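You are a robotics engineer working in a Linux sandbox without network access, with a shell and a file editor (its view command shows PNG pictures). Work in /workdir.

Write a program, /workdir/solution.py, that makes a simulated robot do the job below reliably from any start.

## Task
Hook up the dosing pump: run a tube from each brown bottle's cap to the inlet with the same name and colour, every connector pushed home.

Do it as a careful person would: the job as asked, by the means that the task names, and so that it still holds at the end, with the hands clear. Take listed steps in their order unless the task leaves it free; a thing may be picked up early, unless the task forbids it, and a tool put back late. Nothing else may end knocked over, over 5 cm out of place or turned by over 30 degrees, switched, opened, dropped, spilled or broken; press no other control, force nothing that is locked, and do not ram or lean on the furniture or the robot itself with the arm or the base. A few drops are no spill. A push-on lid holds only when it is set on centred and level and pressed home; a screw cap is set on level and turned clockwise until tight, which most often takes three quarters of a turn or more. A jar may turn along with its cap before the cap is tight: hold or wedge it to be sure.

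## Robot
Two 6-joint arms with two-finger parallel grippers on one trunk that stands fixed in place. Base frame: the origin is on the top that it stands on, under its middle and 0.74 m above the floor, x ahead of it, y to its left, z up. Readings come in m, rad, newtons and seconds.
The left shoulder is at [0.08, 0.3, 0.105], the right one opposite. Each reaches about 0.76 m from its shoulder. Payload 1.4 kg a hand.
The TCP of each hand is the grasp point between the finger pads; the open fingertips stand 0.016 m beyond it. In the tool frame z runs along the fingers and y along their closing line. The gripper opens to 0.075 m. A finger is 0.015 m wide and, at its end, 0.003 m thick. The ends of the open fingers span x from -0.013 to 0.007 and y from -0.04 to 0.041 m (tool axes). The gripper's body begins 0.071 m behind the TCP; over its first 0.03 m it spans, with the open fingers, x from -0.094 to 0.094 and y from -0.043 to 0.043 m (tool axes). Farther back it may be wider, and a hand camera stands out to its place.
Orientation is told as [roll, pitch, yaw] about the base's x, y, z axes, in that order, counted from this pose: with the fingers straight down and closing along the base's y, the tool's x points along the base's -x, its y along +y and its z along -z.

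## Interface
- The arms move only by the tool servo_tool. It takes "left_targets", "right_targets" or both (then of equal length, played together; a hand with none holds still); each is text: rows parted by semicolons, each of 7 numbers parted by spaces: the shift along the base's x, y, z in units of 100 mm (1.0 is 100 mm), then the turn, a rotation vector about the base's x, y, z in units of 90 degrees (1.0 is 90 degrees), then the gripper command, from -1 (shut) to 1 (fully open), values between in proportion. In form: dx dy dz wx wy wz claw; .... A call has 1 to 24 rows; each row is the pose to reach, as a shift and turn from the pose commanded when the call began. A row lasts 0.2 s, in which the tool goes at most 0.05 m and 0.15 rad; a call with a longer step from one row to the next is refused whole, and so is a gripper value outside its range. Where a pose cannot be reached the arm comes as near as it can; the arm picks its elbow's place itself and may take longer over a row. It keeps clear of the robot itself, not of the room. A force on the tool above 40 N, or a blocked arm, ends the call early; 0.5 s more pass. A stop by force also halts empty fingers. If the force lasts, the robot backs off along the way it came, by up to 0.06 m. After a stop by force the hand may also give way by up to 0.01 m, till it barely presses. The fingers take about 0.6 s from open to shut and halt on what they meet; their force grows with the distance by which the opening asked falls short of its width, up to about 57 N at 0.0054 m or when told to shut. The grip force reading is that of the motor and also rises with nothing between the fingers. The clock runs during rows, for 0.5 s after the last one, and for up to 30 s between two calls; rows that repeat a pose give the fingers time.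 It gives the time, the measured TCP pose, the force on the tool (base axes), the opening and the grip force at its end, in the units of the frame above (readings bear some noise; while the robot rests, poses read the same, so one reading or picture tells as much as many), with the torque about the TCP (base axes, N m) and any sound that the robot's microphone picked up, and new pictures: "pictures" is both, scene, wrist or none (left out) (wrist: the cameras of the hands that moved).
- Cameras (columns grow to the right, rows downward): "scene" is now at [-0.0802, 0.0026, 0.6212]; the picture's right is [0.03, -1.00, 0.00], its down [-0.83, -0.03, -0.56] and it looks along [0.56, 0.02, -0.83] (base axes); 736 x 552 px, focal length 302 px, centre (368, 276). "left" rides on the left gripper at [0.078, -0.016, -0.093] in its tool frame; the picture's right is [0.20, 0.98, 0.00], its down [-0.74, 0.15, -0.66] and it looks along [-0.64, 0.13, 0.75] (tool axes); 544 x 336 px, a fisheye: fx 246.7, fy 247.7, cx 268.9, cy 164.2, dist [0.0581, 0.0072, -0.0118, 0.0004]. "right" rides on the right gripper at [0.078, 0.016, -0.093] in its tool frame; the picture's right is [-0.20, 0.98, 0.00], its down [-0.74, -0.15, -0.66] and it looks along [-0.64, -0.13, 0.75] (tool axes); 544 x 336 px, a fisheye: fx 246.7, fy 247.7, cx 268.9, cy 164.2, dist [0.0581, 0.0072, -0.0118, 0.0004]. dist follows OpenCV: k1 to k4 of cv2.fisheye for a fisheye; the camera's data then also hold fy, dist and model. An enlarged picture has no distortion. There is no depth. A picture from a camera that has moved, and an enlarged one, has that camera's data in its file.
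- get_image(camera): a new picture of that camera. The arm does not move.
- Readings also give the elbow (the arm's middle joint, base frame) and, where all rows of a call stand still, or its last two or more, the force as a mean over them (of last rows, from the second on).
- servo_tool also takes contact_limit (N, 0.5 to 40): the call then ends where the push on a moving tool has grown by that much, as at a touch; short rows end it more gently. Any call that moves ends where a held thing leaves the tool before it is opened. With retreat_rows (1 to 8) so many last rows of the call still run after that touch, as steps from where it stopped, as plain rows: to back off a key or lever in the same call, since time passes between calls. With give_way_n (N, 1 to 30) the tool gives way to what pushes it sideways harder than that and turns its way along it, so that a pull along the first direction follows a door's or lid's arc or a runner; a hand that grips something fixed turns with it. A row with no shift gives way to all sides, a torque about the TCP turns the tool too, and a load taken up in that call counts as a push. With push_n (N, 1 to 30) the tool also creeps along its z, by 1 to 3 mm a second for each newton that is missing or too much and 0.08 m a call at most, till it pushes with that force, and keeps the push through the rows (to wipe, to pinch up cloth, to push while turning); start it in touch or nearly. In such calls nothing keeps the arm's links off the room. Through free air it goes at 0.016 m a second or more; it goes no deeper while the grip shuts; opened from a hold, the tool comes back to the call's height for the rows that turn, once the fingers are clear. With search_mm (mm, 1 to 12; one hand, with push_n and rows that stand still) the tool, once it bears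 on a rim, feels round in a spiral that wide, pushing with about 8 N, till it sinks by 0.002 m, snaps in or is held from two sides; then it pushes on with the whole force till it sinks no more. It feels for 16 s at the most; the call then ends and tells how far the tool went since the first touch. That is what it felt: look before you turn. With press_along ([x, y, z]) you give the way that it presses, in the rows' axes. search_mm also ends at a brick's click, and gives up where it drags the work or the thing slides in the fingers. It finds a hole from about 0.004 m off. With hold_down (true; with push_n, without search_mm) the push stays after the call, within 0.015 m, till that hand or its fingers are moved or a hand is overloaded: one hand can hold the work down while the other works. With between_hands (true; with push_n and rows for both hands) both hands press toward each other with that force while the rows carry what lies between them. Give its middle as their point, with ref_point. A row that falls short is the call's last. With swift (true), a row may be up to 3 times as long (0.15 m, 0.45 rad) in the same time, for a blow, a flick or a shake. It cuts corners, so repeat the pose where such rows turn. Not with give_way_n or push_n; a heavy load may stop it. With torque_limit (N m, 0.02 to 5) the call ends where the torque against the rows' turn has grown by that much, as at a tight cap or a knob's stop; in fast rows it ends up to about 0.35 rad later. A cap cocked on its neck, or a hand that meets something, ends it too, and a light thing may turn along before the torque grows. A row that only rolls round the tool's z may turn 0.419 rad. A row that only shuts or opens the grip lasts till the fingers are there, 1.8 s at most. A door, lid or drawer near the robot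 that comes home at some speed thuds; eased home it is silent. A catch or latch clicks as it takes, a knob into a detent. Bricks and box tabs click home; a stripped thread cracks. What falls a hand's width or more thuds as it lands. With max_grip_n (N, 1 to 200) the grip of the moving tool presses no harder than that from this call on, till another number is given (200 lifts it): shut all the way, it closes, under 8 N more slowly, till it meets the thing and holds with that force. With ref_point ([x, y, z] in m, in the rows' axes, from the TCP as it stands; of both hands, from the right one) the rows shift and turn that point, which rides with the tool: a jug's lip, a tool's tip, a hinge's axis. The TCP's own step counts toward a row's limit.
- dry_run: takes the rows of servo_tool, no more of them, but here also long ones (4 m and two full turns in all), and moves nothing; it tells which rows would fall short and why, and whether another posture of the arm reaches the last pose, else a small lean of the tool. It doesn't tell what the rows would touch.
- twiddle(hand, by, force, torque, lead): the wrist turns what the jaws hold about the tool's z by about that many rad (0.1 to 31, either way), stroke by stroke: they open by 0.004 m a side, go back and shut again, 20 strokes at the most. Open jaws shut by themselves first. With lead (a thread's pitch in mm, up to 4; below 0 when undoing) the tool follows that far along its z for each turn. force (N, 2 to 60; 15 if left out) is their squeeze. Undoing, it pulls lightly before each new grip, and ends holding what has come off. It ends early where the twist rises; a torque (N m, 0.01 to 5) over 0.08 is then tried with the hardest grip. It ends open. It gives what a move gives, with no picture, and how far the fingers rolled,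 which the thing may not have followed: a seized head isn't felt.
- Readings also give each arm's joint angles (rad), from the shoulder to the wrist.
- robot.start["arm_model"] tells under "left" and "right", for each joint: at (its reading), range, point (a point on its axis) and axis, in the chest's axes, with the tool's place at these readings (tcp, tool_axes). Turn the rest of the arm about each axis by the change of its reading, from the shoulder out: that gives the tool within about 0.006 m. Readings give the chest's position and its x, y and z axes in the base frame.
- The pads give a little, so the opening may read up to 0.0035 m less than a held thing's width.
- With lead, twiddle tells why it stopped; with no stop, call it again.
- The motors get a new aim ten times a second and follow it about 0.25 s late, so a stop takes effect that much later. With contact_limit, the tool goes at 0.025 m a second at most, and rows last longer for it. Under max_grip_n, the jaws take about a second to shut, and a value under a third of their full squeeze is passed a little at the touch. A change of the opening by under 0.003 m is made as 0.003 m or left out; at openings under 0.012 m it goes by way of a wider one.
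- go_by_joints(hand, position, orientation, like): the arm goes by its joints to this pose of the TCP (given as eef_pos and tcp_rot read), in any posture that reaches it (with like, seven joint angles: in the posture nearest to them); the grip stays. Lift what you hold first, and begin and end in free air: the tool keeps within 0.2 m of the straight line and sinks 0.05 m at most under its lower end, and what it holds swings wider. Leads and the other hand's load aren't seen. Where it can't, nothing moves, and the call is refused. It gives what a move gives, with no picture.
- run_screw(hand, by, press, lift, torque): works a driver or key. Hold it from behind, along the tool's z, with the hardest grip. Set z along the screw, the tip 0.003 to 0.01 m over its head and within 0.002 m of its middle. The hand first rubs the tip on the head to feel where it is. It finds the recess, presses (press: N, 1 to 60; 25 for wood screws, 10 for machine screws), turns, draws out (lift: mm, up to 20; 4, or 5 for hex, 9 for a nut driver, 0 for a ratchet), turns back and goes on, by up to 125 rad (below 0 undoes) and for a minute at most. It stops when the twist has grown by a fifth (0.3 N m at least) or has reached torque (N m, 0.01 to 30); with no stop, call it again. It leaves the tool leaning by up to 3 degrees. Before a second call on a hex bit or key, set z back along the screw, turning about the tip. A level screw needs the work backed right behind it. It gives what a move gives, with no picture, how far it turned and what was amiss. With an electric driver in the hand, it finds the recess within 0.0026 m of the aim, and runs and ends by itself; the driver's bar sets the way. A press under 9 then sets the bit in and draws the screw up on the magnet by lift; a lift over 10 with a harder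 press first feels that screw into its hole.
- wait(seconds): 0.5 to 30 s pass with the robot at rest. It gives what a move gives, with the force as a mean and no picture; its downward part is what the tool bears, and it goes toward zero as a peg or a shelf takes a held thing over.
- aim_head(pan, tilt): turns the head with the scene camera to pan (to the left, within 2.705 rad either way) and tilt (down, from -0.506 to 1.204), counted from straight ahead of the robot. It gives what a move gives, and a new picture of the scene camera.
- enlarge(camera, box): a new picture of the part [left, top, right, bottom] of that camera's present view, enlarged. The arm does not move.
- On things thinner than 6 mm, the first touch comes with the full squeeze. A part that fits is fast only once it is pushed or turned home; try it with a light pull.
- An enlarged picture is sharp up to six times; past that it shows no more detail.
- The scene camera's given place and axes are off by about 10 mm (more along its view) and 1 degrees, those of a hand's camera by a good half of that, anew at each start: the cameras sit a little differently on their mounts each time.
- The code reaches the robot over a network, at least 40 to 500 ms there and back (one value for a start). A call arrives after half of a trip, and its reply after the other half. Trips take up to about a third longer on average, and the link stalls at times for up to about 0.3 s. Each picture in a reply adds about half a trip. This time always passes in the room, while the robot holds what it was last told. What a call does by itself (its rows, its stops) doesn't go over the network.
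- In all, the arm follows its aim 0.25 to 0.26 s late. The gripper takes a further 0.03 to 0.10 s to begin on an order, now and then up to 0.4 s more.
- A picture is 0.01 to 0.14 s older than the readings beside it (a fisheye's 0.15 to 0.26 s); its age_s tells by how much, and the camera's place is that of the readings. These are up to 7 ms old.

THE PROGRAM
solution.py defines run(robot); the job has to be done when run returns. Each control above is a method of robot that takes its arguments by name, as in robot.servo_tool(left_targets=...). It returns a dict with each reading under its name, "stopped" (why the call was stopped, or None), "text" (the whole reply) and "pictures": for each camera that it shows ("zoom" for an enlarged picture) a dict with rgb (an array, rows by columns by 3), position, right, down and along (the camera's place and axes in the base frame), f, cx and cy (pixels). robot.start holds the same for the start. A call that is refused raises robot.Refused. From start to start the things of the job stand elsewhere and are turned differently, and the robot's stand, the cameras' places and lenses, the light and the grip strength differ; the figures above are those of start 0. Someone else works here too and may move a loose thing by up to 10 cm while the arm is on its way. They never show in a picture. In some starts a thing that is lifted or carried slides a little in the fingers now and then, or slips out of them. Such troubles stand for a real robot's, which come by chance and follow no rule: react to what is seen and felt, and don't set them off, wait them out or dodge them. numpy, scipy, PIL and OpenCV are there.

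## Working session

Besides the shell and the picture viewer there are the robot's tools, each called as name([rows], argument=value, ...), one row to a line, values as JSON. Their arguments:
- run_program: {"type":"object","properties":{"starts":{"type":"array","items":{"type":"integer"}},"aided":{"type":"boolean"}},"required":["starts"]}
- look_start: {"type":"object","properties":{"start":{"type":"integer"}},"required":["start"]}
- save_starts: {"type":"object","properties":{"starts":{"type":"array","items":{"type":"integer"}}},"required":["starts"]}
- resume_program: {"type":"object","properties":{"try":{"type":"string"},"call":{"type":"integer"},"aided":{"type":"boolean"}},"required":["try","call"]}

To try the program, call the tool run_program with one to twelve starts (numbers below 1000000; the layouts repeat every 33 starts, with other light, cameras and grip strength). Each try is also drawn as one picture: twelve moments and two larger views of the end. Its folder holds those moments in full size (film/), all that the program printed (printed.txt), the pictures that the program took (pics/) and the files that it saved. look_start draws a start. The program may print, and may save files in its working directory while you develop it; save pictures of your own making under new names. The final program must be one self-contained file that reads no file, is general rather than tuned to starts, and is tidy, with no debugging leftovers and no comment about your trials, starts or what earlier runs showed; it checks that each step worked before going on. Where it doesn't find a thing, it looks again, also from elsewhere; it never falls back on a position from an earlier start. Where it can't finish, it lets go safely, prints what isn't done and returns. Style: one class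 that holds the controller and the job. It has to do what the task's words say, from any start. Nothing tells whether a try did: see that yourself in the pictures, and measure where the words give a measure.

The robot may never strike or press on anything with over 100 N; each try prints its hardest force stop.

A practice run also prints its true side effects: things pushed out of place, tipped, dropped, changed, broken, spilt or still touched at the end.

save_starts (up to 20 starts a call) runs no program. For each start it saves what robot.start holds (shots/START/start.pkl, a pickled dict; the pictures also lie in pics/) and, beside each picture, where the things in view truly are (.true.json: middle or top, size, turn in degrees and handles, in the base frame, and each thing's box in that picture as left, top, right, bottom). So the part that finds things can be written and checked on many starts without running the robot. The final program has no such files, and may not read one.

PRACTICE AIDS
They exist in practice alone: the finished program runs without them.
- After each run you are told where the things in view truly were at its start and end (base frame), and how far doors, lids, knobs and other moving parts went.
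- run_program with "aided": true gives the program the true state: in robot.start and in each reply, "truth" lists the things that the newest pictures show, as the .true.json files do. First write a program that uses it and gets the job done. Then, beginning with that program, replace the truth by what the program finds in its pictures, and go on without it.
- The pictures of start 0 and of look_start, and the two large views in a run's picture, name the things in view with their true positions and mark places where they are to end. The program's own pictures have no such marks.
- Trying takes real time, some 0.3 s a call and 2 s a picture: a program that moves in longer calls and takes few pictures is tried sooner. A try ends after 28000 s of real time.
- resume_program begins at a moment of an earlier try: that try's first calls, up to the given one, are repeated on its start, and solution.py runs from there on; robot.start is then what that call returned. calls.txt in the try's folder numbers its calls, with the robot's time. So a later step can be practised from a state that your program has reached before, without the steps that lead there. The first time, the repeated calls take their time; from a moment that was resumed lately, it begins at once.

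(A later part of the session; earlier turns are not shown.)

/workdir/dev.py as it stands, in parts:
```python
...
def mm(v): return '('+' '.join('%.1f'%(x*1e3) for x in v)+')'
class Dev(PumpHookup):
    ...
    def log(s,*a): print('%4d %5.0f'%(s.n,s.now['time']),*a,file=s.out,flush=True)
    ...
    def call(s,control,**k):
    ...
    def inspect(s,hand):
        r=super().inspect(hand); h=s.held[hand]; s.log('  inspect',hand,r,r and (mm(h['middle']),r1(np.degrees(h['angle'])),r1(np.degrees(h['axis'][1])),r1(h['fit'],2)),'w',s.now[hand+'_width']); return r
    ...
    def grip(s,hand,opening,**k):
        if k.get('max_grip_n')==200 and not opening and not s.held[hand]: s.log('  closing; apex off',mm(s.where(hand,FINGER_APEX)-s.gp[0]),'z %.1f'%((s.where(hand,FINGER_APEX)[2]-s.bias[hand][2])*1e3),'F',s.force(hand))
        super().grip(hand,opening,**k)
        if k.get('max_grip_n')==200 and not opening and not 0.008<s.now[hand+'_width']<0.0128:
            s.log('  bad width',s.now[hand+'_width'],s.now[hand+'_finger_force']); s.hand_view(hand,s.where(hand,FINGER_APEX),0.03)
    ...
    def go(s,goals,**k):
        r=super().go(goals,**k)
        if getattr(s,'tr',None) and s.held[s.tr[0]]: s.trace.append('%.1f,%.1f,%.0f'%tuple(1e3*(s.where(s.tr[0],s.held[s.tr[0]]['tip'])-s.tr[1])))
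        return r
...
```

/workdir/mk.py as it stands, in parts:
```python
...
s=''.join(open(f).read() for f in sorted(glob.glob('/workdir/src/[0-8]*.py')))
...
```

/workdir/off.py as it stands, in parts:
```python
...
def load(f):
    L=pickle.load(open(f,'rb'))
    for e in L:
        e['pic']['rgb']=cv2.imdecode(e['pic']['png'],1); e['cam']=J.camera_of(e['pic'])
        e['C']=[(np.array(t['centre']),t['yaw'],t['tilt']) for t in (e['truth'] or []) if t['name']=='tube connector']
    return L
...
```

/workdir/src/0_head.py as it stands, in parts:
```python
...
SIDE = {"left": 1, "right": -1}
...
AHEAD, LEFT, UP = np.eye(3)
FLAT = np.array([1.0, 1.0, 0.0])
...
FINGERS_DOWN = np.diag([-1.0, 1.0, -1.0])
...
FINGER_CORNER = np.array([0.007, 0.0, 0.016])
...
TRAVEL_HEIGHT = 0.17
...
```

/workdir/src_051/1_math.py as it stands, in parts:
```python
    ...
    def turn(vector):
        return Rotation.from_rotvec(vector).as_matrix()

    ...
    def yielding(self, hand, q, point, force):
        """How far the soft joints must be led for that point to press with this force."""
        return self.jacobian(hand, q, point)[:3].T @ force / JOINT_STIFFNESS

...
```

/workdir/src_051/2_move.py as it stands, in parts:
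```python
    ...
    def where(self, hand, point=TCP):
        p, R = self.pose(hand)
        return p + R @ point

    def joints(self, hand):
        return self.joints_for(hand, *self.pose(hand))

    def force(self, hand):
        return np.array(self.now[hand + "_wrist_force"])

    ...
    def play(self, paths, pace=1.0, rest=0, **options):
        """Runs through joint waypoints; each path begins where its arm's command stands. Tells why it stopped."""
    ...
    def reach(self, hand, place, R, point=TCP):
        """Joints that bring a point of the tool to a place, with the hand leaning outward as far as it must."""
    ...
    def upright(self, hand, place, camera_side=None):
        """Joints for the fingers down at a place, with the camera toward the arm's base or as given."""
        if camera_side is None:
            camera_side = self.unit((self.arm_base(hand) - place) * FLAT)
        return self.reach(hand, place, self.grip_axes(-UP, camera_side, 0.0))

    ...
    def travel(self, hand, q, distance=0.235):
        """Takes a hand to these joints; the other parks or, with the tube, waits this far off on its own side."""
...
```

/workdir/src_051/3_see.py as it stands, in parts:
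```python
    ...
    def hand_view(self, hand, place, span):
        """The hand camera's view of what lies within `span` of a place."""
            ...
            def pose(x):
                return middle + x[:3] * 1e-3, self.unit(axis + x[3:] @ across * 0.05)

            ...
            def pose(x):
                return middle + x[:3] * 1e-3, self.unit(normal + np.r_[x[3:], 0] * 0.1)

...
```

```bash
cd /workdir; cat src/5_survey.py src/6_pick.py src/8_job.py
```

```text
    # ---------------------------------------------------------------- surveying

    @staticmethod
    def hue_gap(a, b):
        return abs((a["hue"] - b["hue"] + np.pi) % (2 * np.pi) - np.pi)

    def find_sockets(self):
        """Finds the four caps and the four inlets, and pairs them by their colours."""
        for pan, tilt in ((0.0, 1.0), (0.1, 1.1), (-0.1, 0.9), (0.0, 1.2)):
            self.head = self.camera_of(self.call("aim_head", pan=pan, tilt=tilt)["pictures"]["scene"])
            seen = []
            for cam in map(self.head_view, (0.24, -0.2)):
                seen += [dict(s, place=self.on_level(cam, s["pixel"], SOCKET_HEIGHT[s["kind"]]), plugged=False, tried=[])
                         for s in self.sockets_in(cam, 0.09)]
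            found = {"cap": [], "inlet": []}
            for socket in sorted(seen, key=lambda s: -s["score"]):
                same = found[socket["kind"]]
                if len(same) < 4 and all(np.linalg.norm(socket["place"] - s["place"]) > 0.02 for s in same):
                    same.append(socket)
            caps, inlets = (sorted(found[kind], key=lambda s: -s["place"][1]) for kind in ("cap", "inlet"))
            if len(caps) + len(inlets) < 8 or np.ptp([s["place"][0] for s in caps + inlets]) > 0.06:
                continue
            gaps = np.array([[self.hue_gap(cap, inlet) for inlet in inlets] for cap in caps])
            match = linear_sum_assignment(gaps)
            if gaps[match].max() < 0.35:
                self.sockets = caps + inlets
                self.pairs = [(caps[i], inlets[k]) for i, k in zip(*match)]
                return
        raise RuntimeError("the caps and the inlets were not all found")

    def follow_pump(self):
        """Keeps up with the pump, which stands loose: moves the inlets as one body to where the head sees them."""
        inlets = [s for s in self.sockets if s["kind"] == "inlet"]
        cam = self.head_view(np.mean([s["place"][1] for s in inlets]))
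        spots = [(s["place"], self.spot(cam, s, s["place"], 0.12)) for s in inlets]
        spots = np.array([[complex(*place[:2]) for place in pair] for pair in spots if pair[1] is not None])
        for count in range(len(spots), 1, -1):
            for chosen in combinations(spots, count):
                old, new = np.transpose(chosen)
                turn = np.exp(1j * np.angle(np.vdot(old - old.mean(), new - new.mean())))
                if np.abs(turn * (old - old.mean()) + new.mean() - new).max() < 0.003:
                    for inlet in inlets:
                        place = turn * (complex(*inlet["place"][:2]) - old.mean()) + new.mean()
                        inlet["place"] = np.array([place.real, place.imag, inlet["place"][2]])
                    return self.map_bench()
        return self.map_bench()

    def map_bench(self):
        """Sets up what the hands keep clear of, as (middle, direction, half sizes, rounding, top)."""
        caps, inlets = (np.array([s["place"] * FLAT for s in self.sockets if s["kind"] == kind])
                        for kind in ("cap", "inlet"))
        self.row, self.middle, _ = caps.mean(0)
        across = self.unit(inlets[0] - inlets[-1])
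        front = np.cross(across, UP)
        self.obstacles = [(inlets.mean(0) + 0.007 * front, across, (0.108, 0.05), 0.0, 0.079),
                          (inlets.mean(0) + 0.04 * front, across, (0.098, 0.035), 0.0, 0.062)]
        for rack, outer, side in ((caps[:2], caps[0], 1), (caps[2:], caps[3], -1)):
            self.obstacles.append((rack.mean(0), LEFT, (0.087, RACK_HALF_DEPTH), 0.0, 0.03))
            self.obstacles.append((outer + side * 0.447 * LEFT, LEFT, (0.3, 0.5), 0.0, 0.1))
        for cap in caps:
            self.obstacles += [(cap, LEFT, (0.0, 0.0), 0.032, 0.075), (cap, LEFT, (0.0, 0.0), 0.02, 0.104)]
        self.obstacles += [(s["place"], LEFT, (0.0, 0.0), BARREL_RADIUS, s["place"][2] + 0.03)
                           for s in self.sockets if s["plugged"]]

    def survey(self, sides=(1, -1)):
        """Notes where connectors lie on these sides; returns those that lie where none lay before."""
        seen, kept = [], self.lying
        ys = [self.middle + 0.22 * side - 0.03 for side in sides]
        for cam in map(self.head_view, ys):
            plugs = self.project(cam, np.array([s["place"] + 0.005 * UP for s in self.sockets]))
            for connector in self.lying_connectors(cam, BARREL_RADIUS, 0.0005):
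                pixel = self.project(cam, connector["middle"])
                if (connector["fit"] > 0.4 and np.linalg.norm(plugs - pixel, axis=1).min() > 0.035 * cam["f"]
                        and self.nearest(seen, connector["middle"])[1] > 0.008):
                    seen.append(connector)
        moved = [c for c in seen if self.nearest(kept, c["middle"])[1] > 0.008 and c["fit"] > 0.5]
        self.lying = seen + [c for c in kept if min(abs(c["middle"][1] - y) for y in ys) > 0.24
                             and self.nearest(seen, c["middle"])[1] > 0.008]
        return moved

    def search(self):
        """Looks with the hands' cameras for connectors that the bottles and the pump hide from the head."""
        for hand in HANDS:
            for aside in (0.34, 0.22, 0.1):
                place = np.array([self.row + 0.16, self.middle + aside * SIDE[hand], TRAVEL_HEIGHT])
                self.travel(hand, self.upright(hand, place, SIDE[hand] * LEFT))
                cam = self.hand_view(hand, place * FLAT - [0.06, 0.07 * SIDE[hand], 0.0], 0.13)
                for connector in self.lying_connectors(cam, BARREL_RADIUS + self.bias[hand][2], 0.003):
                    middle = connector["middle"] - self.bias[hand]
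                    if connector["fit"] > 0.6 and middle[2] < 0.02 and self.nearest(self.lying, middle)[1] > 0.025:
                        self.lying.append(dict(connector, middle=middle * FLAT + BARREL_RADIUS * UP))
        self.park(HANDS)

    def open_sockets(self):
        """The sockets whose holes the head sees."""
        holes = [self.on_level(cam, s["pixel"], SOCKET_HEIGHT[s["kind"]])
                 for cam in map(self.head_view, (0.24, -0.2)) for s in self.sockets_in(cam, 0.09) if s["score"] > 0.5]
        return [s for s in self.sockets if any(np.linalg.norm(hole - s["place"]) < 0.02 for hole in holes)]

    @staticmethod
    def nearest(connectors, place):
        """The connector nearest to a place in plan, and how far off it is."""
        gaps = [np.linalg.norm((c["middle"] - place)[:2]) for c in connectors]
        return (connectors[int(np.argmin(gaps))], min(gaps)) if gaps else (None, np.inf)

    @staticmethod
    def room_at(place, connectors):
        """How far a place is, in plan, from these connectors and from the tubes that run on behind them."""
        gaps = [np.linalg.norm((c["middle"] + np.clip((place - c["middle"]) @ c["axis"], back, front) * c["axis"]
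                                - place)[:2]) - radius
                for c in connectors for back, front, radius in ((-0.008, 0.012, BARREL_RADIUS), (-0.2, 0.0, 0.002))]
        return min(gaps, default=1.0)

    def calibrate_lens(self, hand):
        for ahead, aside in ((0.16, 0.15), (0.18, 0.12), (0.14, 0.2), (0.17, 0.08), (0.19, 0.18)):
            place = np.array([self.row + ahead, self.middle + aside * SIDE[hand], 0.07])
            self.go({hand: [self.upright(hand, place + z * UP, SIDE[hand] * LEFT) for z in (0.05, 0.0)]}, rest=1)
            cam = self.hand_view(hand, self.where(hand, FINGER_CORNER), 0.056)
            shift = self.lens_shift(cam, *self.pose(hand), self.now[hand + "_width"])
            if shift is not None:
                self.lens[hand] = shift
                return
        raise RuntimeError(f"the {hand} hand's camera does not show its fingertips")

    def sight(self, hand, socket, guess, span):
        """The hole of a socket and its axis, as this hand sees them near the guess."""
        cam = self.hand_view(hand, guess, span)
        place = self.spot(cam, socket, guess, span)
        hole = place is not None and self.fit_socket(cam, socket, place)
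        return hole if hole and abs(hole[0][2] - guess[2]) < 0.4 * span and hole[1][2] > 0.98 else None

    def calibrate_reach(self, hand):
        """Ties this hand's readings to the head's map: the bottles by its own camera, the bench by touch."""
        caps = [s for s in self.sockets if s["kind"] == "cap" and (s["place"][1] - self.middle) * SIDE[hand] > 0]
        gap = np.mean([s["place"] for s in caps], 0)
        self.opening[hand] = 0.0
        for offset in ((0.04, 0.0, 0.055), (0.03, 0.015, 0.07), (0.06, -0.015, 0.05)):
            self.go({hand: [self.upright(hand, gap + [0.12, 0.0, 0.05], -AHEAD),
                            self.upright(hand, gap + offset, -AHEAD)]}, rest=1)
            holes = [self.sight(hand, s, s["place"], 0.055) for s in caps]
            if all(holes):
                break
        else:
            raise RuntimeError(f"the {hand} hand does not see its bottles")
        self.bias[hand] = np.mean([hole[0] for hole in holes], 0) - gap
        spots = [gap * FLAT + [x, y, 0.0] for x in np.arange(0.14, 0.2, 0.011) for y in (0.0, -0.02, 0.02)]
        spots.sort(key=lambda spot: -min(self.room_at(spot, self.lying), 0.02))
        spots = spots[0], next(s for s in spots if abs(s[0] - spots[0][0]) > 0.01)
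        self.go({hand: [self.upright(hand, spots[0] + self.bias[hand] + 0.14 * UP, -AHEAD)]})
        heights = []
        for spot in spots:
            self.go({hand: [self.upright(hand, spot + self.bias[hand] + 0.04 * UP, -AHEAD)]})
            if self.shift(hand, -0.045 * UP, pace=0.25, contact_limit=3):
                heights.append(self.where(hand, FINGER_APEX)[2])
            self.shift(hand, 0.025 * UP)
        if not heights:
            raise RuntimeError(f"the {hand} hand does not feel the bench")
        self.bias[hand][2] = min(heights)

    def find_edge(self, hand):
        """Feels how far ahead of the bottles the bench ends."""
        for ahead in (0.31, 0.35, 0.39):
            place = np.array([self.row + ahead, self.middle + 0.26 * SIDE[hand], 0.0]) + self.bias[hand]
            self.go({hand: [self.reach(hand, place + 0.035 * UP, EDGE_AXES, FINGER_CORNER)]})
            if not self.bear_down(hand, place - 0.012 * UP, EDGE_AXES, FINGER_CORNER):
                self.feel_edge(hand, FINGER_CORNER)
                x, _, z = self.where(hand, FINGER_CORNER) - self.bias[hand]
                self.edge[hand] = x + 0.45 * z - self.row
                self.shift(hand, np.array([0.025, 0.0, 0.03]))
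                return
        raise RuntimeError(f"the {hand} hand does not find the bench's edge")

    # ---------------------------------------------------------------- taking a tube

    def connector_axes(self, connector):
        axis = self.unit(connector["axis"] * FLAT)
        return np.c_[axis, np.cross(UP, axis), UP]

    def grasp_pose(self, connector, grasp):
        """Where the fingertips meet the bench for a grasp, and the tool's axes."""
        axes = self.connector_axes(connector)
        return connector["middle"] + axes @ grasp["apex"], axes @ grasp["axes"]

    def best_grasp(self, hand, connector, proper=True):
        """The grasp with the most room. Only a proper one leaves the connector fit to be swung round."""
        styles = [(PICK_ANGLE, 1, 0.0, True)]
        if not proper:
            styles += [(np.pi / 2, way, roll, False) for way in (1, -1) for roll in (0.0, 0.12, -0.12)]
        others = [c for c in self.lying if np.linalg.norm((c["middle"] - connector["middle"])[:2]) > 0.008]
        options = []
        for angle, way, roll, fit in styles:
            for yaw in (0.0, 0.2, -0.2, 0.4, -0.4):
                grasp = {"axes": self.turn(yaw * UP) @ self.turn(roll * AHEAD) @ self.grip_axes(way * AHEAD, UP, angle),
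                         "apex": -BARREL_RADIUS * UP - (PICK_OFFSET * (AHEAD + self.heading(yaw)) if fit else 0.0),
                         "way": way, "proper": fit, "opening": 0.02 + 0.015 * abs(yaw)}
                place, R = self.grasp_pose(connector, grasp)
                p = place - R @ FINGER_APEX
                if self.joint_room(self.joints_for(hand, p + self.bias[hand] + 0.01 * UP, R)) < 0.02:
                    continue
                room = self.clearance(hand, p, R, grasp["opening"])
                crowd = min(self.room_at(place + R @ [x, side * (grasp["opening"] / 2 + 0.0015), 0], others)
                            for x in (-0.005, 0.008) for side in (-1, 1))
                if room > (0.003 if fit else -0.001):
                    options.append(dict(grasp, score=min(room, 0.012) + min(crowd, 0.01) - 0.006 * abs(yaw)
                                        - 0.05 * abs(roll) - (0.0 if fit else 0.02)))
        return max(options, key=lambda option: option["score"], default=None)

    def recognise(self, hand, connector):
        """This connector of the head's as the hand sees it, going by all the connectors in view."""
        guess = connector["middle"] * FLAT + self.bias[hand] + BARREL_RADIUS * UP
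        seen = [c for c in self.lying_connectors(self.hand_view(hand, guess, 0.06), guess[2], 0.005) if c["fit"] > 0.5]

        def misfit(candidate):
            offset = (candidate["middle"] - connector["middle"]) * FLAT
            turned = np.linalg.norm(np.cross(candidate["axis"], connector["axis"]))
            rest = sum(min(self.nearest(self.lying, c["middle"] - offset)[1] / 0.005, 2.0) ** 2 for c in seen)
            return (np.linalg.norm(offset - self.bias[hand] * FLAT) / 0.012) ** 2 + (turned / 0.2) ** 2 + rest

        return min((c for c in seen if self.nearest([c], guess)[1] < 0.03), key=misfit, default=None)

    def pick(self, hand, connector, proper=True):
        """Takes a connector from the bench; tells whether it did."""
        place, R = self.grasp_pose(connector, self.best_grasp(hand, connector, proper))
        place = place + self.bias[hand]
        self.opening[hand] = 0.0
        self.go({hand: [self.reach(hand, place + z * UP, R, FINGER_APEX) for z in (TRAVEL_HEIGHT, 0.09)]})
        self.opening[hand] = 0.035
        for offset in ((0.0, 0.0, 0.07), (0.025, 0.0, 0.05), (0.0, 0.0, 0.035)):
            self.go({hand: [self.reach(hand, place + offset, R, FINGER_APEX)]}, rest=1)
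            seen = self.recognise(hand, connector)
            if seen:
                break
        grasp = seen and self.best_grasp(hand, dict(connector, axis=seen["axis"]), proper)
        self.misses.append(connector)
        if not grasp:
            self.say("the connector is not where it was seen")
            return False
        self.opening[hand] = grasp["opening"]
        for height in (0.03, 0.016):
            place, R = self.grasp_pose(seen, grasp)
            self.settle(hand, place + height * UP, R, FINGER_APEX, 0.002)
            cam = self.hand_view(hand, seen["middle"], 0.03)
            closer, gap = self.nearest([c for c in self.lying_connectors(cam, seen["middle"][2], 0.004)
                                        if c["fit"] > 0.6 and c["axis"] @ seen["axis"] > 0.8], seen["middle"])
            if gap < 0.012:
                seen = closer
        place, R = self.grasp_pose(seen, grasp)
        self.settle(hand, place + 0.012 * UP, R, FINGER_APEX)
        for _ in range(3):
            self.go({hand: [self.reach(hand, place - 0.015 * UP, R, FINGER_APEX)]}, pace=0.2, contact_limit=3)
            if self.where(hand, FINGER_APEX)[2] < place[2] + 0.005:
                break
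        self.opening[hand] = 0.015
        self.shift(hand, -0.002 * UP, rest=1)
        self.grip(hand, 0.0, max_grip_n=200)
        self.lying = [c for c in self.lying if c is not connector]
        if not self.has_barrel(hand):
            self.say(f"the {hand} hand did not get hold of one barrel")
            self.let_go(hand)
            return False
        self.misses.pop()
        self.held[hand] = {"way": grasp["way"], "proper": grasp["proper"], "swung": False, "tries": 0}
        self.shift(hand, 0.04 * UP, pace=0.5)
        return True

    def let_go(self, hand):
        self.held[hand], self.lost_at[hand] = None, self.where(hand)
        self.grip(hand, 0.028)
        self.shift(hand, 0.04 * UP, pace=0.5)

    def free_spot(self, aheads, ys):
        """The spot of the open bench that is farthest from the lying tubes and from where picking has failed."""
        return max((np.array([self.row + ahead, y, 0.0]) for ahead in aheads for y in ys),
                   key=lambda spot: min(self.room_at(spot, self.lying + self.misses[-3:]), 0.025))

    def carrying(self, hand, y, height=TRAVEL_HEIGHT, x=None):
        """Joints for holding a connector over the open bench with its tube toward the middle."""
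        place = np.array([self.row + 0.17 if x is None else x, y, height]) + self.bias[hand]
        return self.reach(hand, place, self.grip_axes(self.held[hand]["way"] * SIDE[hand] * LEFT, UP, 1.3))

    def put_down(self, hand):
        """Lays a held connector on a free spot of this hand's side, its spigot outward."""
        if not self.held[hand]:
            return
        x, y, _ = self.free_spot((0.16, 0.14, 0.18, 0.12, 0.2), self.middle + SIDE[hand] * np.array([0.2, 0.23, 0.17]))
        self.travel(hand, self.carrying(hand, y, x=x), 0.36)
        self.go({hand: [self.carrying(hand, y, z, x) for z in (0.1, 0.05)]}, pace=0.6)
        for _ in range(3):
            if self.where(hand)[2] > 0.03 + self.bias[hand][2]:
                self.go({hand: [self.carrying(hand, y, 0.005, x)]}, pace=0.25, contact_limit=3)
        self.let_go(hand)

    def lay_out(self, hand):
        """Hoists a tube till it hangs free of any that cross it, and lays its end on a free spot; returns that spot."""
        side, path = SIDE[hand], []
        spot = self.free_spot((0.18, 0.19, 0.17, 0.2, 0.16, 0.21, 0.15), [-0.12 * side])
        for aside, height, pitch in ((0.34, 0.22, 1.1), (0.26, 0.33, 0.7), (0.17, 0.43, 0.2), (0.09, 0.5, -0.3),
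                                     (0.0, 0.5, -0.3), (0.02, 0.42, 0.0), (0.12, 0.34, 0.5), (0.25, 0.26, 0.9)):
            hanging = spot + self.bias[hand] + [-0.015, side * aside, height]
            out = self.unit((hanging - self.arm_base(hand)) * FLAT)
            fingers, outward = np.cos(pitch) * out - np.sin(pitch) * UP, side * np.cross(UP, out)
            spigot = np.sin(PICK_ANGLE) * outward + np.cos(PICK_ANGLE) * fingers
            path.append(self.reach(hand, hanging + 0.085 * spigot * FLAT,
                                   self.grip_axes(fingers, self.held[hand]["way"] * outward, 0.0)))
        self.travel(hand, path[0])
        self.go({hand: path[1:5]}, pace=0.6)
        self.call("wait", seconds=2.0)
        self.go({hand: path[5:] + [self.carrying(hand, spot[1] + 0.45 * side, x=spot[0])]}, pace=0.5)
        return spot

    def find_other_end(self, hand):
        """Lays the other end of this hand's tube where the other hand can take it, and returns its connector."""
        for _ in range(3):
            spot = self.lay_out(hand)
            end, gap = self.nearest(self.survey([-SIDE[hand]]), spot)
            if gap < 0.15 and self.best_grasp(OTHER[hand], end):
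                return end
            self.misses.append({"middle": spot, "axis": LEFT})
        return None

    def share_a_tube(self):
        """Whether the hands hold the two ends of one tube: it comes taut when they part."""
        self.rise(HANDS)
        self.go({hand: [self.carrying(hand, self.middle + SIDE[hand] * (TUBE_SPAN / 2 - 0.045))] for hand in HANDS},
                pace=0.6)
        span = np.linalg.norm(self.where("left") - self.where("right"))
        for _ in range(3):
            taut = self.shift("left", (TUBE_SPAN + 0.03 - span) * LEFT, pace=0.25, contact_limit=3)
            span, before = np.linalg.norm(self.where("left") - self.where("right")), span
            if not taut or span > TUBE_SPAN - 0.035 or span < before + 0.005:
                break
        self.shift("left", -0.07 * LEFT)
        return taut and span < TUBE_SPAN + 0.012

    def inspect(self, hand):
        """Measures how the connector sits in the fingers; tells whether it could."""
        cam = self.hand_view(hand, self.where(hand, np.array([0.003, 0.0, 0.016])), 0.026)
        seen = self.held_connector(self.in_tool_frame(cam, *self.pose(hand)))
        if not seen or seen["fit"] < 0.55:
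            return False
        self.held[hand].update(seen, tip=seen["middle"] + SPIGOT_TIP * seen["axis"],
                               angle=np.arctan2(seen["axis"][0], seen["axis"][2]))
        return True

    # ---------------------------------------------------------------- the job

    def urgency(self, connector):
        """Tubes near the bottles go first, before the plugged ones hang over them."""
        misses = sum(np.linalg.norm(c["middle"] - connector["middle"]) < 0.02 for c in self.misses)
        return -0.06 * connector["middle"][0] - 0.02 * misses

    def look_for(self, choose):
        """Chooses among the connectors that the head sees, else among those that the hands find as well."""
        self.park(HANDS)
        self.follow_pump()
        self.survey()
        choice = choose()
        if choice is None:
            self.search()
            choice = choose()
        if choice is None:
            raise RuntimeError("no end of the tube is within reach")
        return choice

    def take_first_end(self):
        """Takes an end of a free tube."""
        def choose():
            options = [(grasp["score"] + self.urgency(c), hand, c, grasp["proper"])
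                       for c in self.lying for hand in HANDS if (c["middle"][1] - self.middle) * SIDE[hand] > -0.08
                       for grasp in [self.best_grasp(hand, c) or self.best_grasp(hand, c, False)] if grasp]
            return max(options, key=lambda option: option[0])[1:] if options else None

        self.pick(*self.look_for(choose))

    def take_second_end(self, hand):
        """Takes the other end of the tube that the other hand holds; after a few misses it starts afresh."""
        holder = self.held[OTHER[hand]]
        holder["tries"] += 1
        connector = holder["tries"] < 5 and self.find_other_end(OTHER[hand])
        if not connector:
            holder["proper"] = False
        elif self.pick(hand, connector):
            self.held[hand]["proper"] = False
            if self.share_a_tube():
                self.held[hand]["proper"], holder["tries"], self.spare = True, 0, list(self.lying)
            else:
                self.say("the hands do not hold the same tube")

    def take_loose_end(self, hand):
        """Takes up again the end that has left this hand while the other end is plugged in."""
        def choose():
            loose = [c for c in self.lying if self.nearest(self.spare, c["middle"])[1] > 0.01]
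            connector = self.nearest(loose, self.lost_at[hand])[0]
            return connector if connector and self.best_grasp(hand, connector, False) else None

        self.pick(hand, self.look_for(choose), False)

    def step(self, ends, pair):
        """Does the next thing that this pair of sockets needs, going by what the hands hold."""
        open_ends = [hand for hand, socket in ends.items() if not socket["plugged"]]
        empty = [hand for hand in open_ends if not self.held[hand]]
        awry = [hand for hand in open_ends if self.held[hand] and not self.held[hand]["proper"]]
        unready = [hand for hand in open_ends if self.held[hand] and not self.held[hand]["swung"]]
        if len(empty) == 2:
            self.take_first_end()
        elif awry:
            self.put_down(awry[0])
        elif empty and len(open_ends) == 2:
            self.take_second_end(empty[0])
        elif empty:
            self.take_loose_end(empty[0])
        elif unready:
            socket = ends[unready[0]]
            self.ready_connector(unready[0], socket, next(s for s in pair if s is not socket))
        else:
            self.plug(open_ends[0], ends[open_ends[0]])

    def hook_up(self, cap, inlet):
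        """Runs a tube from a cap to its inlet; the inlet comes first."""
        cap_hand = "left" if cap["place"][1] > inlet["place"][1] else "right"
        ends = {cap_hand: inlet} if cap["plugged"] else {OTHER[cap_hand]: inlet, cap_hand: cap}
        for _ in range(40):
            if cap["plugged"] and inlet["plugged"]:
                return
            try:
                self.step(ends, (cap, inlet))
            except InterruptedError as mishap:
                self.say(str(mishap))
        raise RuntimeError("a tube could not be hooked up")

    def prepare(self):
        self.park(HANDS)
        self.find_sockets()
        self.map_bench()
        self.survey()
        for hand in HANDS:
            self.calibrate_lens(hand)
            self.calibrate_reach(hand)
            self.find_edge(hand)
            self.park([hand])
        self.pairs.sort(key=lambda pair: (abs(pair[0]["place"][1] - self.middle) > 0.205, pair[0]["place"][1]))

    def work(self):
        """Hooks up one pair after the other, and each time looks whether what was plugged in is still in."""
        for _ in range(8):
            undone = [pair for pair in self.pairs if not all(socket["plugged"] for socket in pair)]
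            if not undone:
                return
            self.hook_up(*undone[0])
            self.park(HANDS)
            self.follow_pump()
            for socket in self.open_sockets():
                socket["plugged"] = False

    def finish(self):
        for hand in HANDS:
            try:
                self.put_down(hand)
                self.park([hand])
            except (InterruptedError, RuntimeError, self.robot.Refused) as trouble:
                self.say(f"the {hand} hand could not be put away: {trouble}")
        missing = sum(not (cap["plugged"] and inlet["plugged"]) for cap, inlet in self.pairs) if self.pairs else 4
        self.say(f"not done: {missing} of the four tubes are not hooked up" if missing else "all tubes are hooked up")

    def run(self):
        try:
            self.prepare()
            self.work()
        except (InterruptedError, RuntimeError, self.robot.Refused) as trouble:
            self.say(f"giving up: {trouble}")
        self.finish()


def run(robot):
    PumpHookup(robot).run()
```

```bash
cd /workdir; cat rk.py; ls runs | tail -8; grep -E "swing|rocked|felt|bear_down|inspect" runs/054_start9/log.txt | cut -c1-170 | head -60
```

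```text
import sys,re,glob
for f in [x for r in sys.argv[1:] for x in sorted(glob.glob('runs/'+r+'/log.txt'))]:
    print('==',f.split('/')[1],end='')
    for l in open(f):
        m=re.search(r"inspect (\w+) True \('\(([^)]*)\)', ([-\d.]+).* w (\S+)",l)
        if m: v=m[2].split(); print(' [%.0f,%.0f %.0f°]'%(float(v[0]),float(v[2]),float(m[3])),end='')
        elif ' inspect ' in l: print(' [?]',end='')
        elif re.search(r'\d N ',l): print('\nN',l.split()[-1],end='')
        elif ' swing ' in l and 'FORCE' not in l: w=l.split(); print('\n',w[0],w[3][0],'->',w[4],end=':')
        elif 'rocked' in l:
            m=re.search(r'rocked (\S+) \(([^)]*)\) F \[([^]]*)\]',l); F=m[3].split(); print(' %s/z%.0f/%.0f'%(m[1],float(m[2].split()[2]),float(F[0])),end='')
        elif 'bear_down False' in l: print(' NOTOUCH',end='')
        elif 'lost' in l: print(' LOST',end='')
        elif 'TXT' in l and 'short' in l: print(' short',end='')
    print()
051_start3
051_start4
051_start9
052_start19
052_start9
053_start9
054_start19
054_start9
  22    36     bear_down False from (-1.6 0.2 52.1) to (5.6 0.5 5.9) F [0.6 0.6 0.3]
  26    42     felt 4 (458.4 309.0 -17.7) F [ 3.9 -0.5 -2.1]
  44    76     bear_down False from (-3.2 2.9 55.9) to (7.5 2.3 5.7) F [-0.5  1.1  0.3]
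  47    81     felt 3 (460.0 -206.4 -18.9) F [ 4.1 -0.1 -2. ]
  98   173   inspect left True ('(1.6 -0.2 13.2)', 57.8, 2.0, 0.8) w 0.0105
  98   173 swing left 22 (450.7 309.2 -0.4)
 101   177     bear_down True from (-0.2 0.0 14.0) to (0.0 0.3 13.6) F [ 1.  -0.3  3.1]
 107   185     felt 2 (452.2 309.8 -10.5) F [ 3.   0.6 -0.1]
 107   185     rocked 58 (0.0 0.0 -7.7) F [ 3.   0.6 -0.1] w 0.0105
 108   185   inspect left False False w 0.0105
 110   189     rocked 21 (-0.4 -0.4 2.7) F [0.6 0.5 0.3] w 0.0112
 111   189   inspect left True ('(1.9 -0.2 13.3)', 49.8, 0.8, 0.99) w 0.0112
 114   192   inspect left True ('(0.7 -0.3 14.7)', 51.0, 1.7, 0.86) w 0.0105
 114   192 swing left 22 (450.7 309.2 -0.4)
 117   197     bear_down True from (-1.1 -1.1 15.1) to (0.7 0.3 14.0) F [0.5 0.4 2.8]
 123   204     felt 2 (451.6 309.1 -11.3) F [ 3.4 -0.1 -0.2]
 123   204     rocked 51 (0.0 0.0 -9.0) F [ 3.4 -0.1 -0.2] w 0.0105
 124   204   inspect left False False w 0.0105
 126   208     rocked 13 (-3.6 -0.3 2.9) F [ 0.7 -0.4  0.5] w 0.0112
 127   208   inspect left True ('(0.8 -0.2 13.7)', 40.2, 0.7, 0.97) w 0.0112
 130   212   inspect left True ('(1.5 -0.0 13.0)', 39.3, 0.7, 0.82) w 0.0105
 130   212 swing left 22 (450.7 309.2 -0.4)
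 133   216     bear_down True from (-1.7 0.3 17.2) to (0.4 -0.2 15.2) F [ 0.6 -0.2  3. ]
 139   224     felt 2 (449.9 309.1 -6.9) F [ 2.4 -0.2  0. ]
 139   224     rocked 39 (0.0 0.0 -5.7) F [ 2.4 -0.2  0. ] w 0.0105
 140   224   inspect left False False w 0.0105
 142   227     rocked 10 (-5.4 -0.2 3.9) F [ 0.4  0.2 -0.4] w 0.0112
 143   227   inspect left True ('(0.5 -0.1 13.9)', 37.3, 0.9, 0.97) w 0.0112
 146   231   inspect left True ('(1.2 -0.1 13.4)', 36.5, 0.8, 0.83) w 0.0105
 146   231 swing left 22 (450.7 309.2 -0.4)
 149   236     bear_down True from (0.1 0.2 16.5) to (1.8 0.2 15.1) F [-0.1 -0.2  2.2]
 155   243     felt 2 (451.4 308.9 -7.3) F [ 3.5 -0.9 -0.8]
 155   243     rocked 37 (0.0 0.0 -6.0) F [ 3.5 -0.9 -0.8] w 0.0105
 156   243   inspect left False False w 0.0105
 158   247     rocked 28 (2.6 0.2 2.8) F [2.8 0.5 0. ] w 0.0112
 159   247   inspect left True ('(0.6 -0.6 13.6)', 32.4, 1.1, 0.96) w 0.0112
 160   250     rocked 26 (1.5 0.4 3.6) F [ 1.1 -0.2  1.3] w 0.0112
 161   250   inspect left True ('(0.5 -0.5 13.6)', 32.4, 1.1, 0.97) w 0.0112
 162   252     rocked 24 (0.9 0.1 3.7) F [ 1.9 -0.1  1.3] w 0.0112
 163   252   inspect left True ('(0.5 -0.3 13.7)', 32.6, 1.0, 0.98) w 0.0112
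 164   254     rocked 24 (0.7 -0.1 3.5) F [ 1.3 -0.1  3.4] w 0.0112
 165   254   inspect left True ('(0.7 -0.2 13.7)', 32.7, 1.1, 0.98) w 0.0112
 166   256     rocked 24 (0.7 -0.2 3.4) F [2.3 0.3 4. ] w 0.0112
 167   256   inspect left True ('(0.7 -0.2 13.7)', 32.7, 1.1, 0.97) w 0.0112
 168   258     rocked 24 (0.8 -0.2 3.2) F [0.5 0.1 4. ] w 0.0112
 169   258   inspect left True ('(0.4 -0.4 13.7)', 33.3, 1.0, 0.96) w 0.0112
 170   260     rocked 25 (0.9 0.1 3.2) F [ 0.9 -0.2  4.7] w 0.0112
 171   260   inspect left True ('(0.4 -0.4 13.7)', 33.5, 1.0, 0.96) w 0.0112
 172   262     rocked 27 (1.7 0.4 2.6) F [1.  0.7 4.6] w 0.0112
 173   262   inspect left True ('(0.6 -0.2 13.6)', 35.8, 1.0, 0.97) w 0.0112
 176   265   inspect left True ('(0.3 -0.3 13.5)', 35.8, 0.6, 0.83) w 0.0105
```

```bash
cd /workdir; ls runs/054_start9 runs/054_start9/film | head -50; ls runs/*.png 2>/dev/null | tail -3; ls
```

```text
runs/054_start9:
calls.txt
film
film.png
log.txt
pics
printed.txt
solution.py
state_176.pkl
state_182.pkl
state_50.pkl
state_65.pkl
state_95.pkl
zooms.pkl

runs/054_start9/film:
00_0s.png
01_19s.png
02_36s.png
03_53s.png
04_70s.png
05_87s.png
06_117s.png
07_146s.png
08_175s.png
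09_207s.png
10_242s.png
11_280s.png
base.py
dev.py
e1.py
e10.py
e11.py
e12.py
e13.py
e14.py
e15.py
e16.py
e2.py
e3.py
e4.py
e5.py
e6.py
e7.py
e8.py
e9.py
ed.py
fake.py
feas.py
feas2.py
feas3.py
feas4.py
feas5.py
feas6.py
feas7.py
feas8.py
grid.py
kin.py
last.sh
lg.sh
meas.py
mk.py
mont.py
off.py
ortho.py
p1.py
p2.py
p3.py
p4.py
p5.py
pics
pm.py
rk.py
runs
shots
sm.py
solution.py
src
src_047
src_049
src_051
start0
sw.py
t1.py
t2.pkl
t2.py
t3.py
t4.py
t5.py
ts.py
ts2.py
ts3.py
tt.py
tt2.py
tv.py
tw.py
v
wm.py
x1.py
x2.py
x3.py
xw.py
zs.py
zv.py
```

View /workdir/runs/054_start9/film.png

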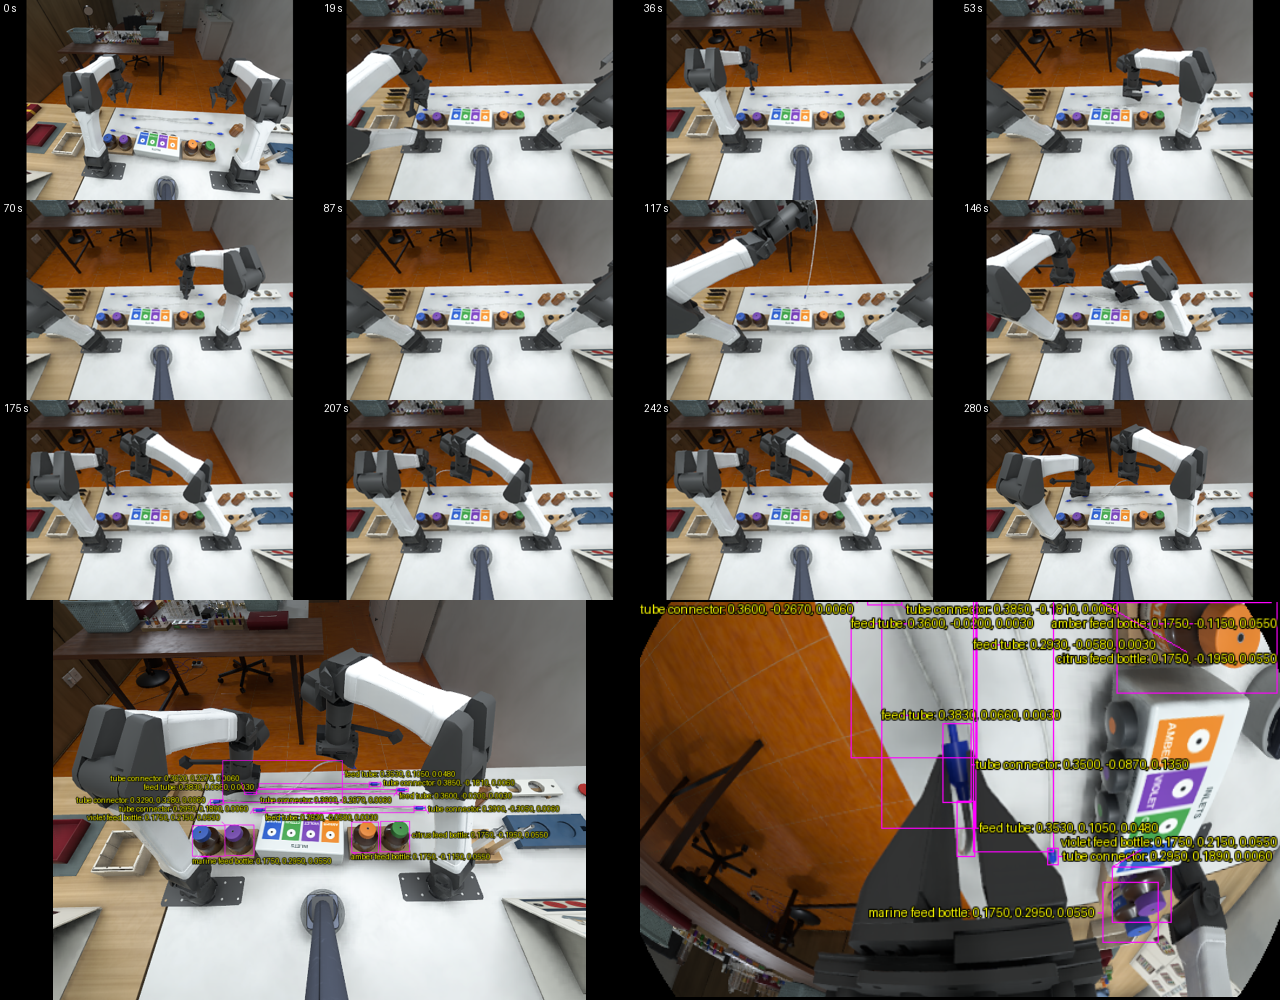

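```bash
cd /workdir; cat mk.py; cat xw.py; cat > x4.py <<'E'
def _run(s):
    h='left'
    p=np.array([s.row+s.edge[h]+0.07,0.25,0.1])
    s.go({h:[s.upright(h,p+0.08*UP,LEFT),s.upright(h,p-0.12*UP,LEFT)]},rest=1)
    s.call('get_image',camera=h)
    s.hand_view(h,np.array([s.row+s.edge[h],0.2,-0.02]),0.07)
    s.log('pose',s.pose(h)[0],s.edge,s.bias)
Dev.run=_run
E
python3 mk.py state=runs/054_start9/state_50.pkl extra=x4.py; grep -n "def hand_view" -A14 src/3_see.py
```

```text
# usage: mk.py [final] [state=path] [stop=n] [extra=file]
import sys,glob,base64
a=dict((x.split('=')+[1])[:2] for x in sys.argv[1:])
s=''.join(open(f).read() for f in sorted(glob.glob('/workdir/src/[0-8]*.py')))
if 'final' not in a:
    d=open('/workdir/dev.py').read()
    if 'state' in a: d=d.replace('STATE=None','STATE=%r'%base64.b64encode(open(a['state'],'rb').read()).decode())
    if 'stop' in a: d=d.replace('STOP_AFTER=None','STOP_AFTER='+a['stop'])
    s+=d
    if 'extra' in a: s+=open(a['extra']).read()
open('/workdir/solution.py','w').write(s); compile(s,'solution.py','exec'); print('built',len(s.split('\n')))

# watch: a head picture after every travelling move
_call=Dev.call
def watching(s,control,**k):
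    r=_call(s,control,**k)
    w=[x.name for x in traceback.extract_stack()]
    if control=='servo_tool' and not {'press','settle','swing','bear_down','insert'}&set(w):
        z=s.robot.enlarge(camera='scene',box=[190,150,550,420])
        P=[(t['centre'],t['yaw']) for t in z.get('truth') or [] if 'pump' in t['name']]
        s.log('  watch',P,mm(s.where('left')),mm(s.where('right')),s.force('left'),s.force('right'))
        cv2.imwrite('w_%04d.jpg'%s.n,np.asarray(z['pictures']['zoom']['rgb'])[...,::-1])
    return r
Dev.call=watching
_play=PumpHookup.play
def play_short(s,paths,**k):
    if max(map(len,paths.values()))>2:
        for i in range(max(map(len,paths.values()))-1):
            st=_play(s,{h:[p[min(i,len(p)-1)],p[min(i+1,len(p)-1)]] for h,p in paths.items()},**k)
            if st: return st
        return None
    return _play(s,paths,**k)
PumpHookup.play=play_short
built 1467
27:    def hand_view(self, hand, place, span):
28-        """The hand camera's view of what lies within `span` of a place."""
29-        p, R = self.pose(hand)
30-        mount = self.mount[hand]
31-        d = mount["axes"] @ (R.T @ (place - p) - mount["place"] - self.lens[hand])
32-        aside = np.hypot(d[0], d[1]) + 1e-9
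33-        angle = np.arctan2(aside, d[2])
34-        pixel = mount["centre"] + mount["f"] * angle * (1 + 0.06 * angle**2) * d[:2] / aside
35-        half = max(45.0, mount["f"] * np.arctan(span / np.linalg.norm(d)))
36-        return self.camera_of(self.zoom(hand, mount, pixel, [half, half]), R @ self.lens[hand])
37-
38-    @staticmethod
39-    def project(cam, points):
40-        d = (points - cam["place"]) @ cam["axes"].T
41-        return cam["centre"] + cam["f"] * d[..., :2] / d[..., 2:]
```

resume_program(try="054_start9", call=50, aided=true)

```text
start 9: the program ran to its end; ended at 95 s after 4 calls; force stops 0; side effects: none; picture: runs/055_start9/film.png
truly, at the start (base frame, m): feed tube middle [0.383, 0.066, 0.003]; tube connector middle [0.385, -0.181, 0.006], turned 0.0 degrees; tube connector middle [0.381, 0.313, 0.006], turned -180.0 degrees; feed tube middle [0.36, -0.019, 0.003]; tube connector middle [0.36, -0.266, 0.006], turned 0.0 degrees; tube connector middle [0.362, 0.228, 0.006], turned 180.0 degrees; feed tube middle [0.293, -0.059, 0.003]; tube connector middle [0.29, -0.305, 0.006], turned -1.0 degrees; tube connector middle [0.295, 0.189, 0.006], turned 179.0 degrees; feed tube middle [0.248, 0.086, 0.003]; tube connector middle [0.231, -0.161, 0.006], turned -4.0 degrees; tube connector middle [0.264, 0.332, 0.006], turned 176.0 degrees; catch bottle middle [0.3, -0.383, 0.046], turned 90.0 degrees; catch bottle middle [0.3, -0.467, 0.046], turned 90.0 degrees; marine feed bottle middle [0.175, 0.295, 0.055], turned 90.0 degrees; violet feed bottle middle [0.175, 0.215, 0.055], turned 90.0 degrees
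truly, at the end (base frame, m): feed tube middle [0.383, 0.066, 0.003]; tube connector middle [0.385, -0.181, 0.006], turned 0.0 degrees; tube connector middle [0.381, 0.313, 0.006], turned -180.0 degrees; feed tube middle [0.36, -0.019, 0.003]; tube connector middle [0.36, -0.266, 0.006], turned 0.0 degrees; tube connector middle [0.362, 0.228, 0.006], turned 180.0 degrees; feed tube middle [0.293, -0.059, 0.003]; tube connector middle [0.29, -0.305, 0.006], turned -1.0 degrees; tube connector middle [0.295, 0.189, 0.006], turned 179.0 degrees; feed tube middle [0.248, 0.086, 0.003]; tube connector middle [0.231, -0.161, 0.006], turned -4.0 degrees; tube connector middle [0.264, 0.332, 0.006], turned 176.0 degrees; catch bottle middle [0.3, -0.467, 0.046], turned 90.0 degrees; funnel bridge middle [0.35, -0.65, 0.016], turned 90.0 degrees; square post middle [0.138, -0.445, 0.091], turned 90.0 degrees; filter stand base middle [0.2, -0.65, 0.012], turned 90.0 degrees
```

```bash
cd /workdir; cat runs/055_start9/log.txt | cut -c1-200; ls runs/055_start9/pics | tail -4; python3 -c "
import cv2,glob,numpy as np
f=sorted(glob.glob('runs/055_start9/pics/*.png'))[-2:]
im=[cv2.imread(x) for x in f]; im=[cv2.resize(i,(int(i.shape[1]*450/i.shape[0]),450)) for i in im]
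cv2.imwrite('v/a.png',np.hstack(im))"
```

```text
  54    94 pose [ 0.5028  0.251  -0.0125] {'left': np.float64(0.26992263154914253), 'right': np.float64(0.2817707793577622)} {'left': array([ 0.0196,  0.0025, -0.0004]), 'right': array([0.0083, 0.009 
070_left.json
070_left.png
071_zoom.json
071_zoom.png
```

View /workdir/v/a.png

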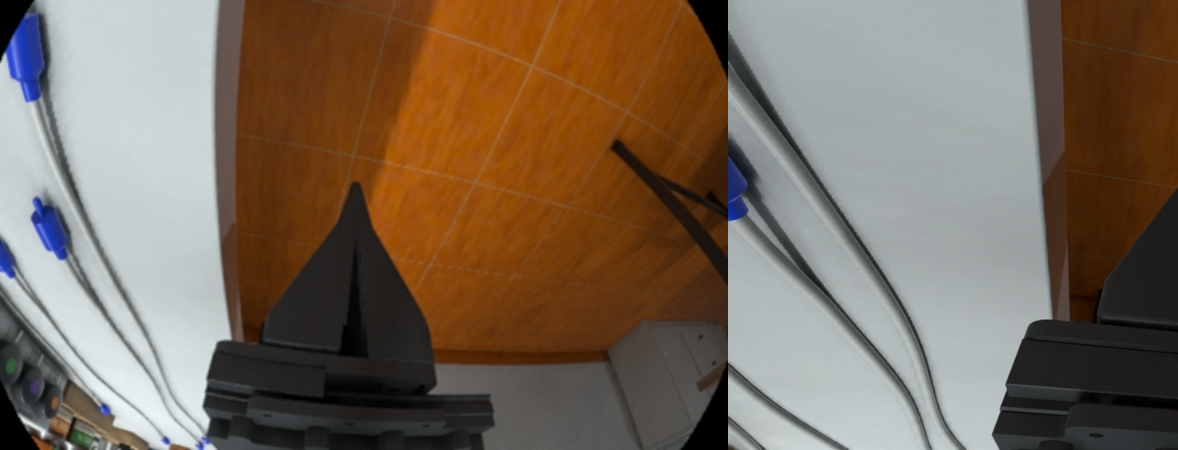

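```bash
cd /workdir; python3 -c "
import json,numpy as np,cv2
c=json.load(open('runs/055_start9/pics/071_zoom.json')); im=cv2.imread('runs/055_start9/pics/071_zoom.png'); k=im.shape[0]/450
p=np.array(c['position'])
def ray(u,v): return np.array(c['along'])+np.array(c['right'])*(u*k-c['cx'])/c['f']+np.array(c['down'])*(v*k-c['cy'])/c['f']
for (a,b,v) in ((1027,1060,5),(1033,1062,100),(1039,1064,170)):
    r=ray(a-728,v); t=p+r*(-p[2]/r[2]); r2=ray(b-728,v); q=p+r2*(t[0]-p[0])/r2[0]; print(p.round(3),t.round(4),q.round(4))
"
```

```text
[0.485 0.329 0.08 ] [0.455 0.29  0.   ] [ 0.455   0.2815 -0.0207]
[0.485 0.329 0.08 ] [0.4541 0.2675 0.    ] [ 0.4541  0.2532 -0.0208]
[0.485 0.329 0.08 ] [0.4537 0.2451 0.    ] [ 0.4537  0.2256 -0.0202]
```

```bash
cd /workdir; cat ed.py; cat > x5.py <<'E'
def swing2(s,hand,spot,lean,d0,d1,F):
    held=s.held[hand]
    R=s.turn(-lean*LEFT)@FINGERS_DOWN
    out=(R@(FINGER_CORNER-held['tip']))[0]+0.01
    start=spot+[out,0,-d0]
    s.go({hand:[s.reach(hand,start*FLAT+0.04*UP,R,FINGER_CORNER)]},pace=0.6)
    for _ in range(2): s.go({hand:[s.reach(hand,start,R,FINGER_CORNER)]},pace=0.4,rest=1)
    s.log(' start',mm(s.where(hand,FINGER_CORNER)-spot),s.force(hand))
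    s.grip(hand,0.0,max_grip_n=1)
    q0=s.joints(hand); aim=q0
    q=s.reach(hand,spot-d1*UP,R,FINGER_CORNER)
    q=q+s.yielding(hand,q,FINGER_CORNER,-F*AHEAD)
    for k in (0.3,0.5,0.65,0.8,1.0):
        n=q0+k*(q-q0); s.play({hand:[aim,n]},pace=0.25,rest=2); aim=n
        s.log('  k',k,mm(s.where(hand,FINGER_CORNER)-spot),s.force(hand),'lean %.1f'%np.degrees(np.arcsin(s.pose(hand)[1][0,2])))
    s.grip(hand,0.0,max_grip_n=200)
    s.play({hand:[aim,q0]},pace=0.4)
    s.go({hand:[s.reach(hand,start*FLAT+0.06*UP,R,FINGER_CORNER)]},pace=0.6,rest=1)
    s.inspect(hand)
def _run(s):
    hs=PLAN
    for hand,seq in hs:
        spot=np.array([s.row+s.edge[hand],s.middle+0.26*SIDE[hand],0])+s.bias[hand]
        s.travel(hand,s.reach(hand,spot+TRAVEL_HEIGHT*UP,FINGERS_DOWN))
        s.go({hand:[s.reach(hand,spot+[0.02,0,0.07],FINGERS_DOWN)]},pace=0.6,rest=1)
        s.inspect(hand)
        for lean,d0,d1,F in seq:
            s.log('SWING',hand,lean,d0,d1,F); swing2(s,hand,spot,np.radians(lean),d0,d1,F)
Dev.run=_run
PLAN=[('left',[(10,0.012,0.007,5),(10,0.012,0.007,5),(0,0.012,0.007,5)]),('right',[(25,0.012,0.007,5),(10,0.012,0.007,5),(0,0.012,0.007,5)])]
E
python3 mk.py state=runs/054_start9/state_95.pkl extra=x5.py
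```

```text
def sub(f,a,b,n=1):
    s=open(f).read(); assert s.count(a)>=1,(f,a); open(f,'w').write(s.replace(a,b,n))
def cut(f,start,end,new=''):
    s=open(f).read(); i=s.index(start); j=s.index(end,i) if end else len(s); open(f,'w').write(s[:i]+new+s[j:])
H,A,M,S,S2,V,P,G,JB=['src/'+x+'.py' for x in ('0_head','1_math','2_move','3_see','4_see2','5_survey','6_pick','7_plug','8_job')]
D='dev.py'
built 1489
```

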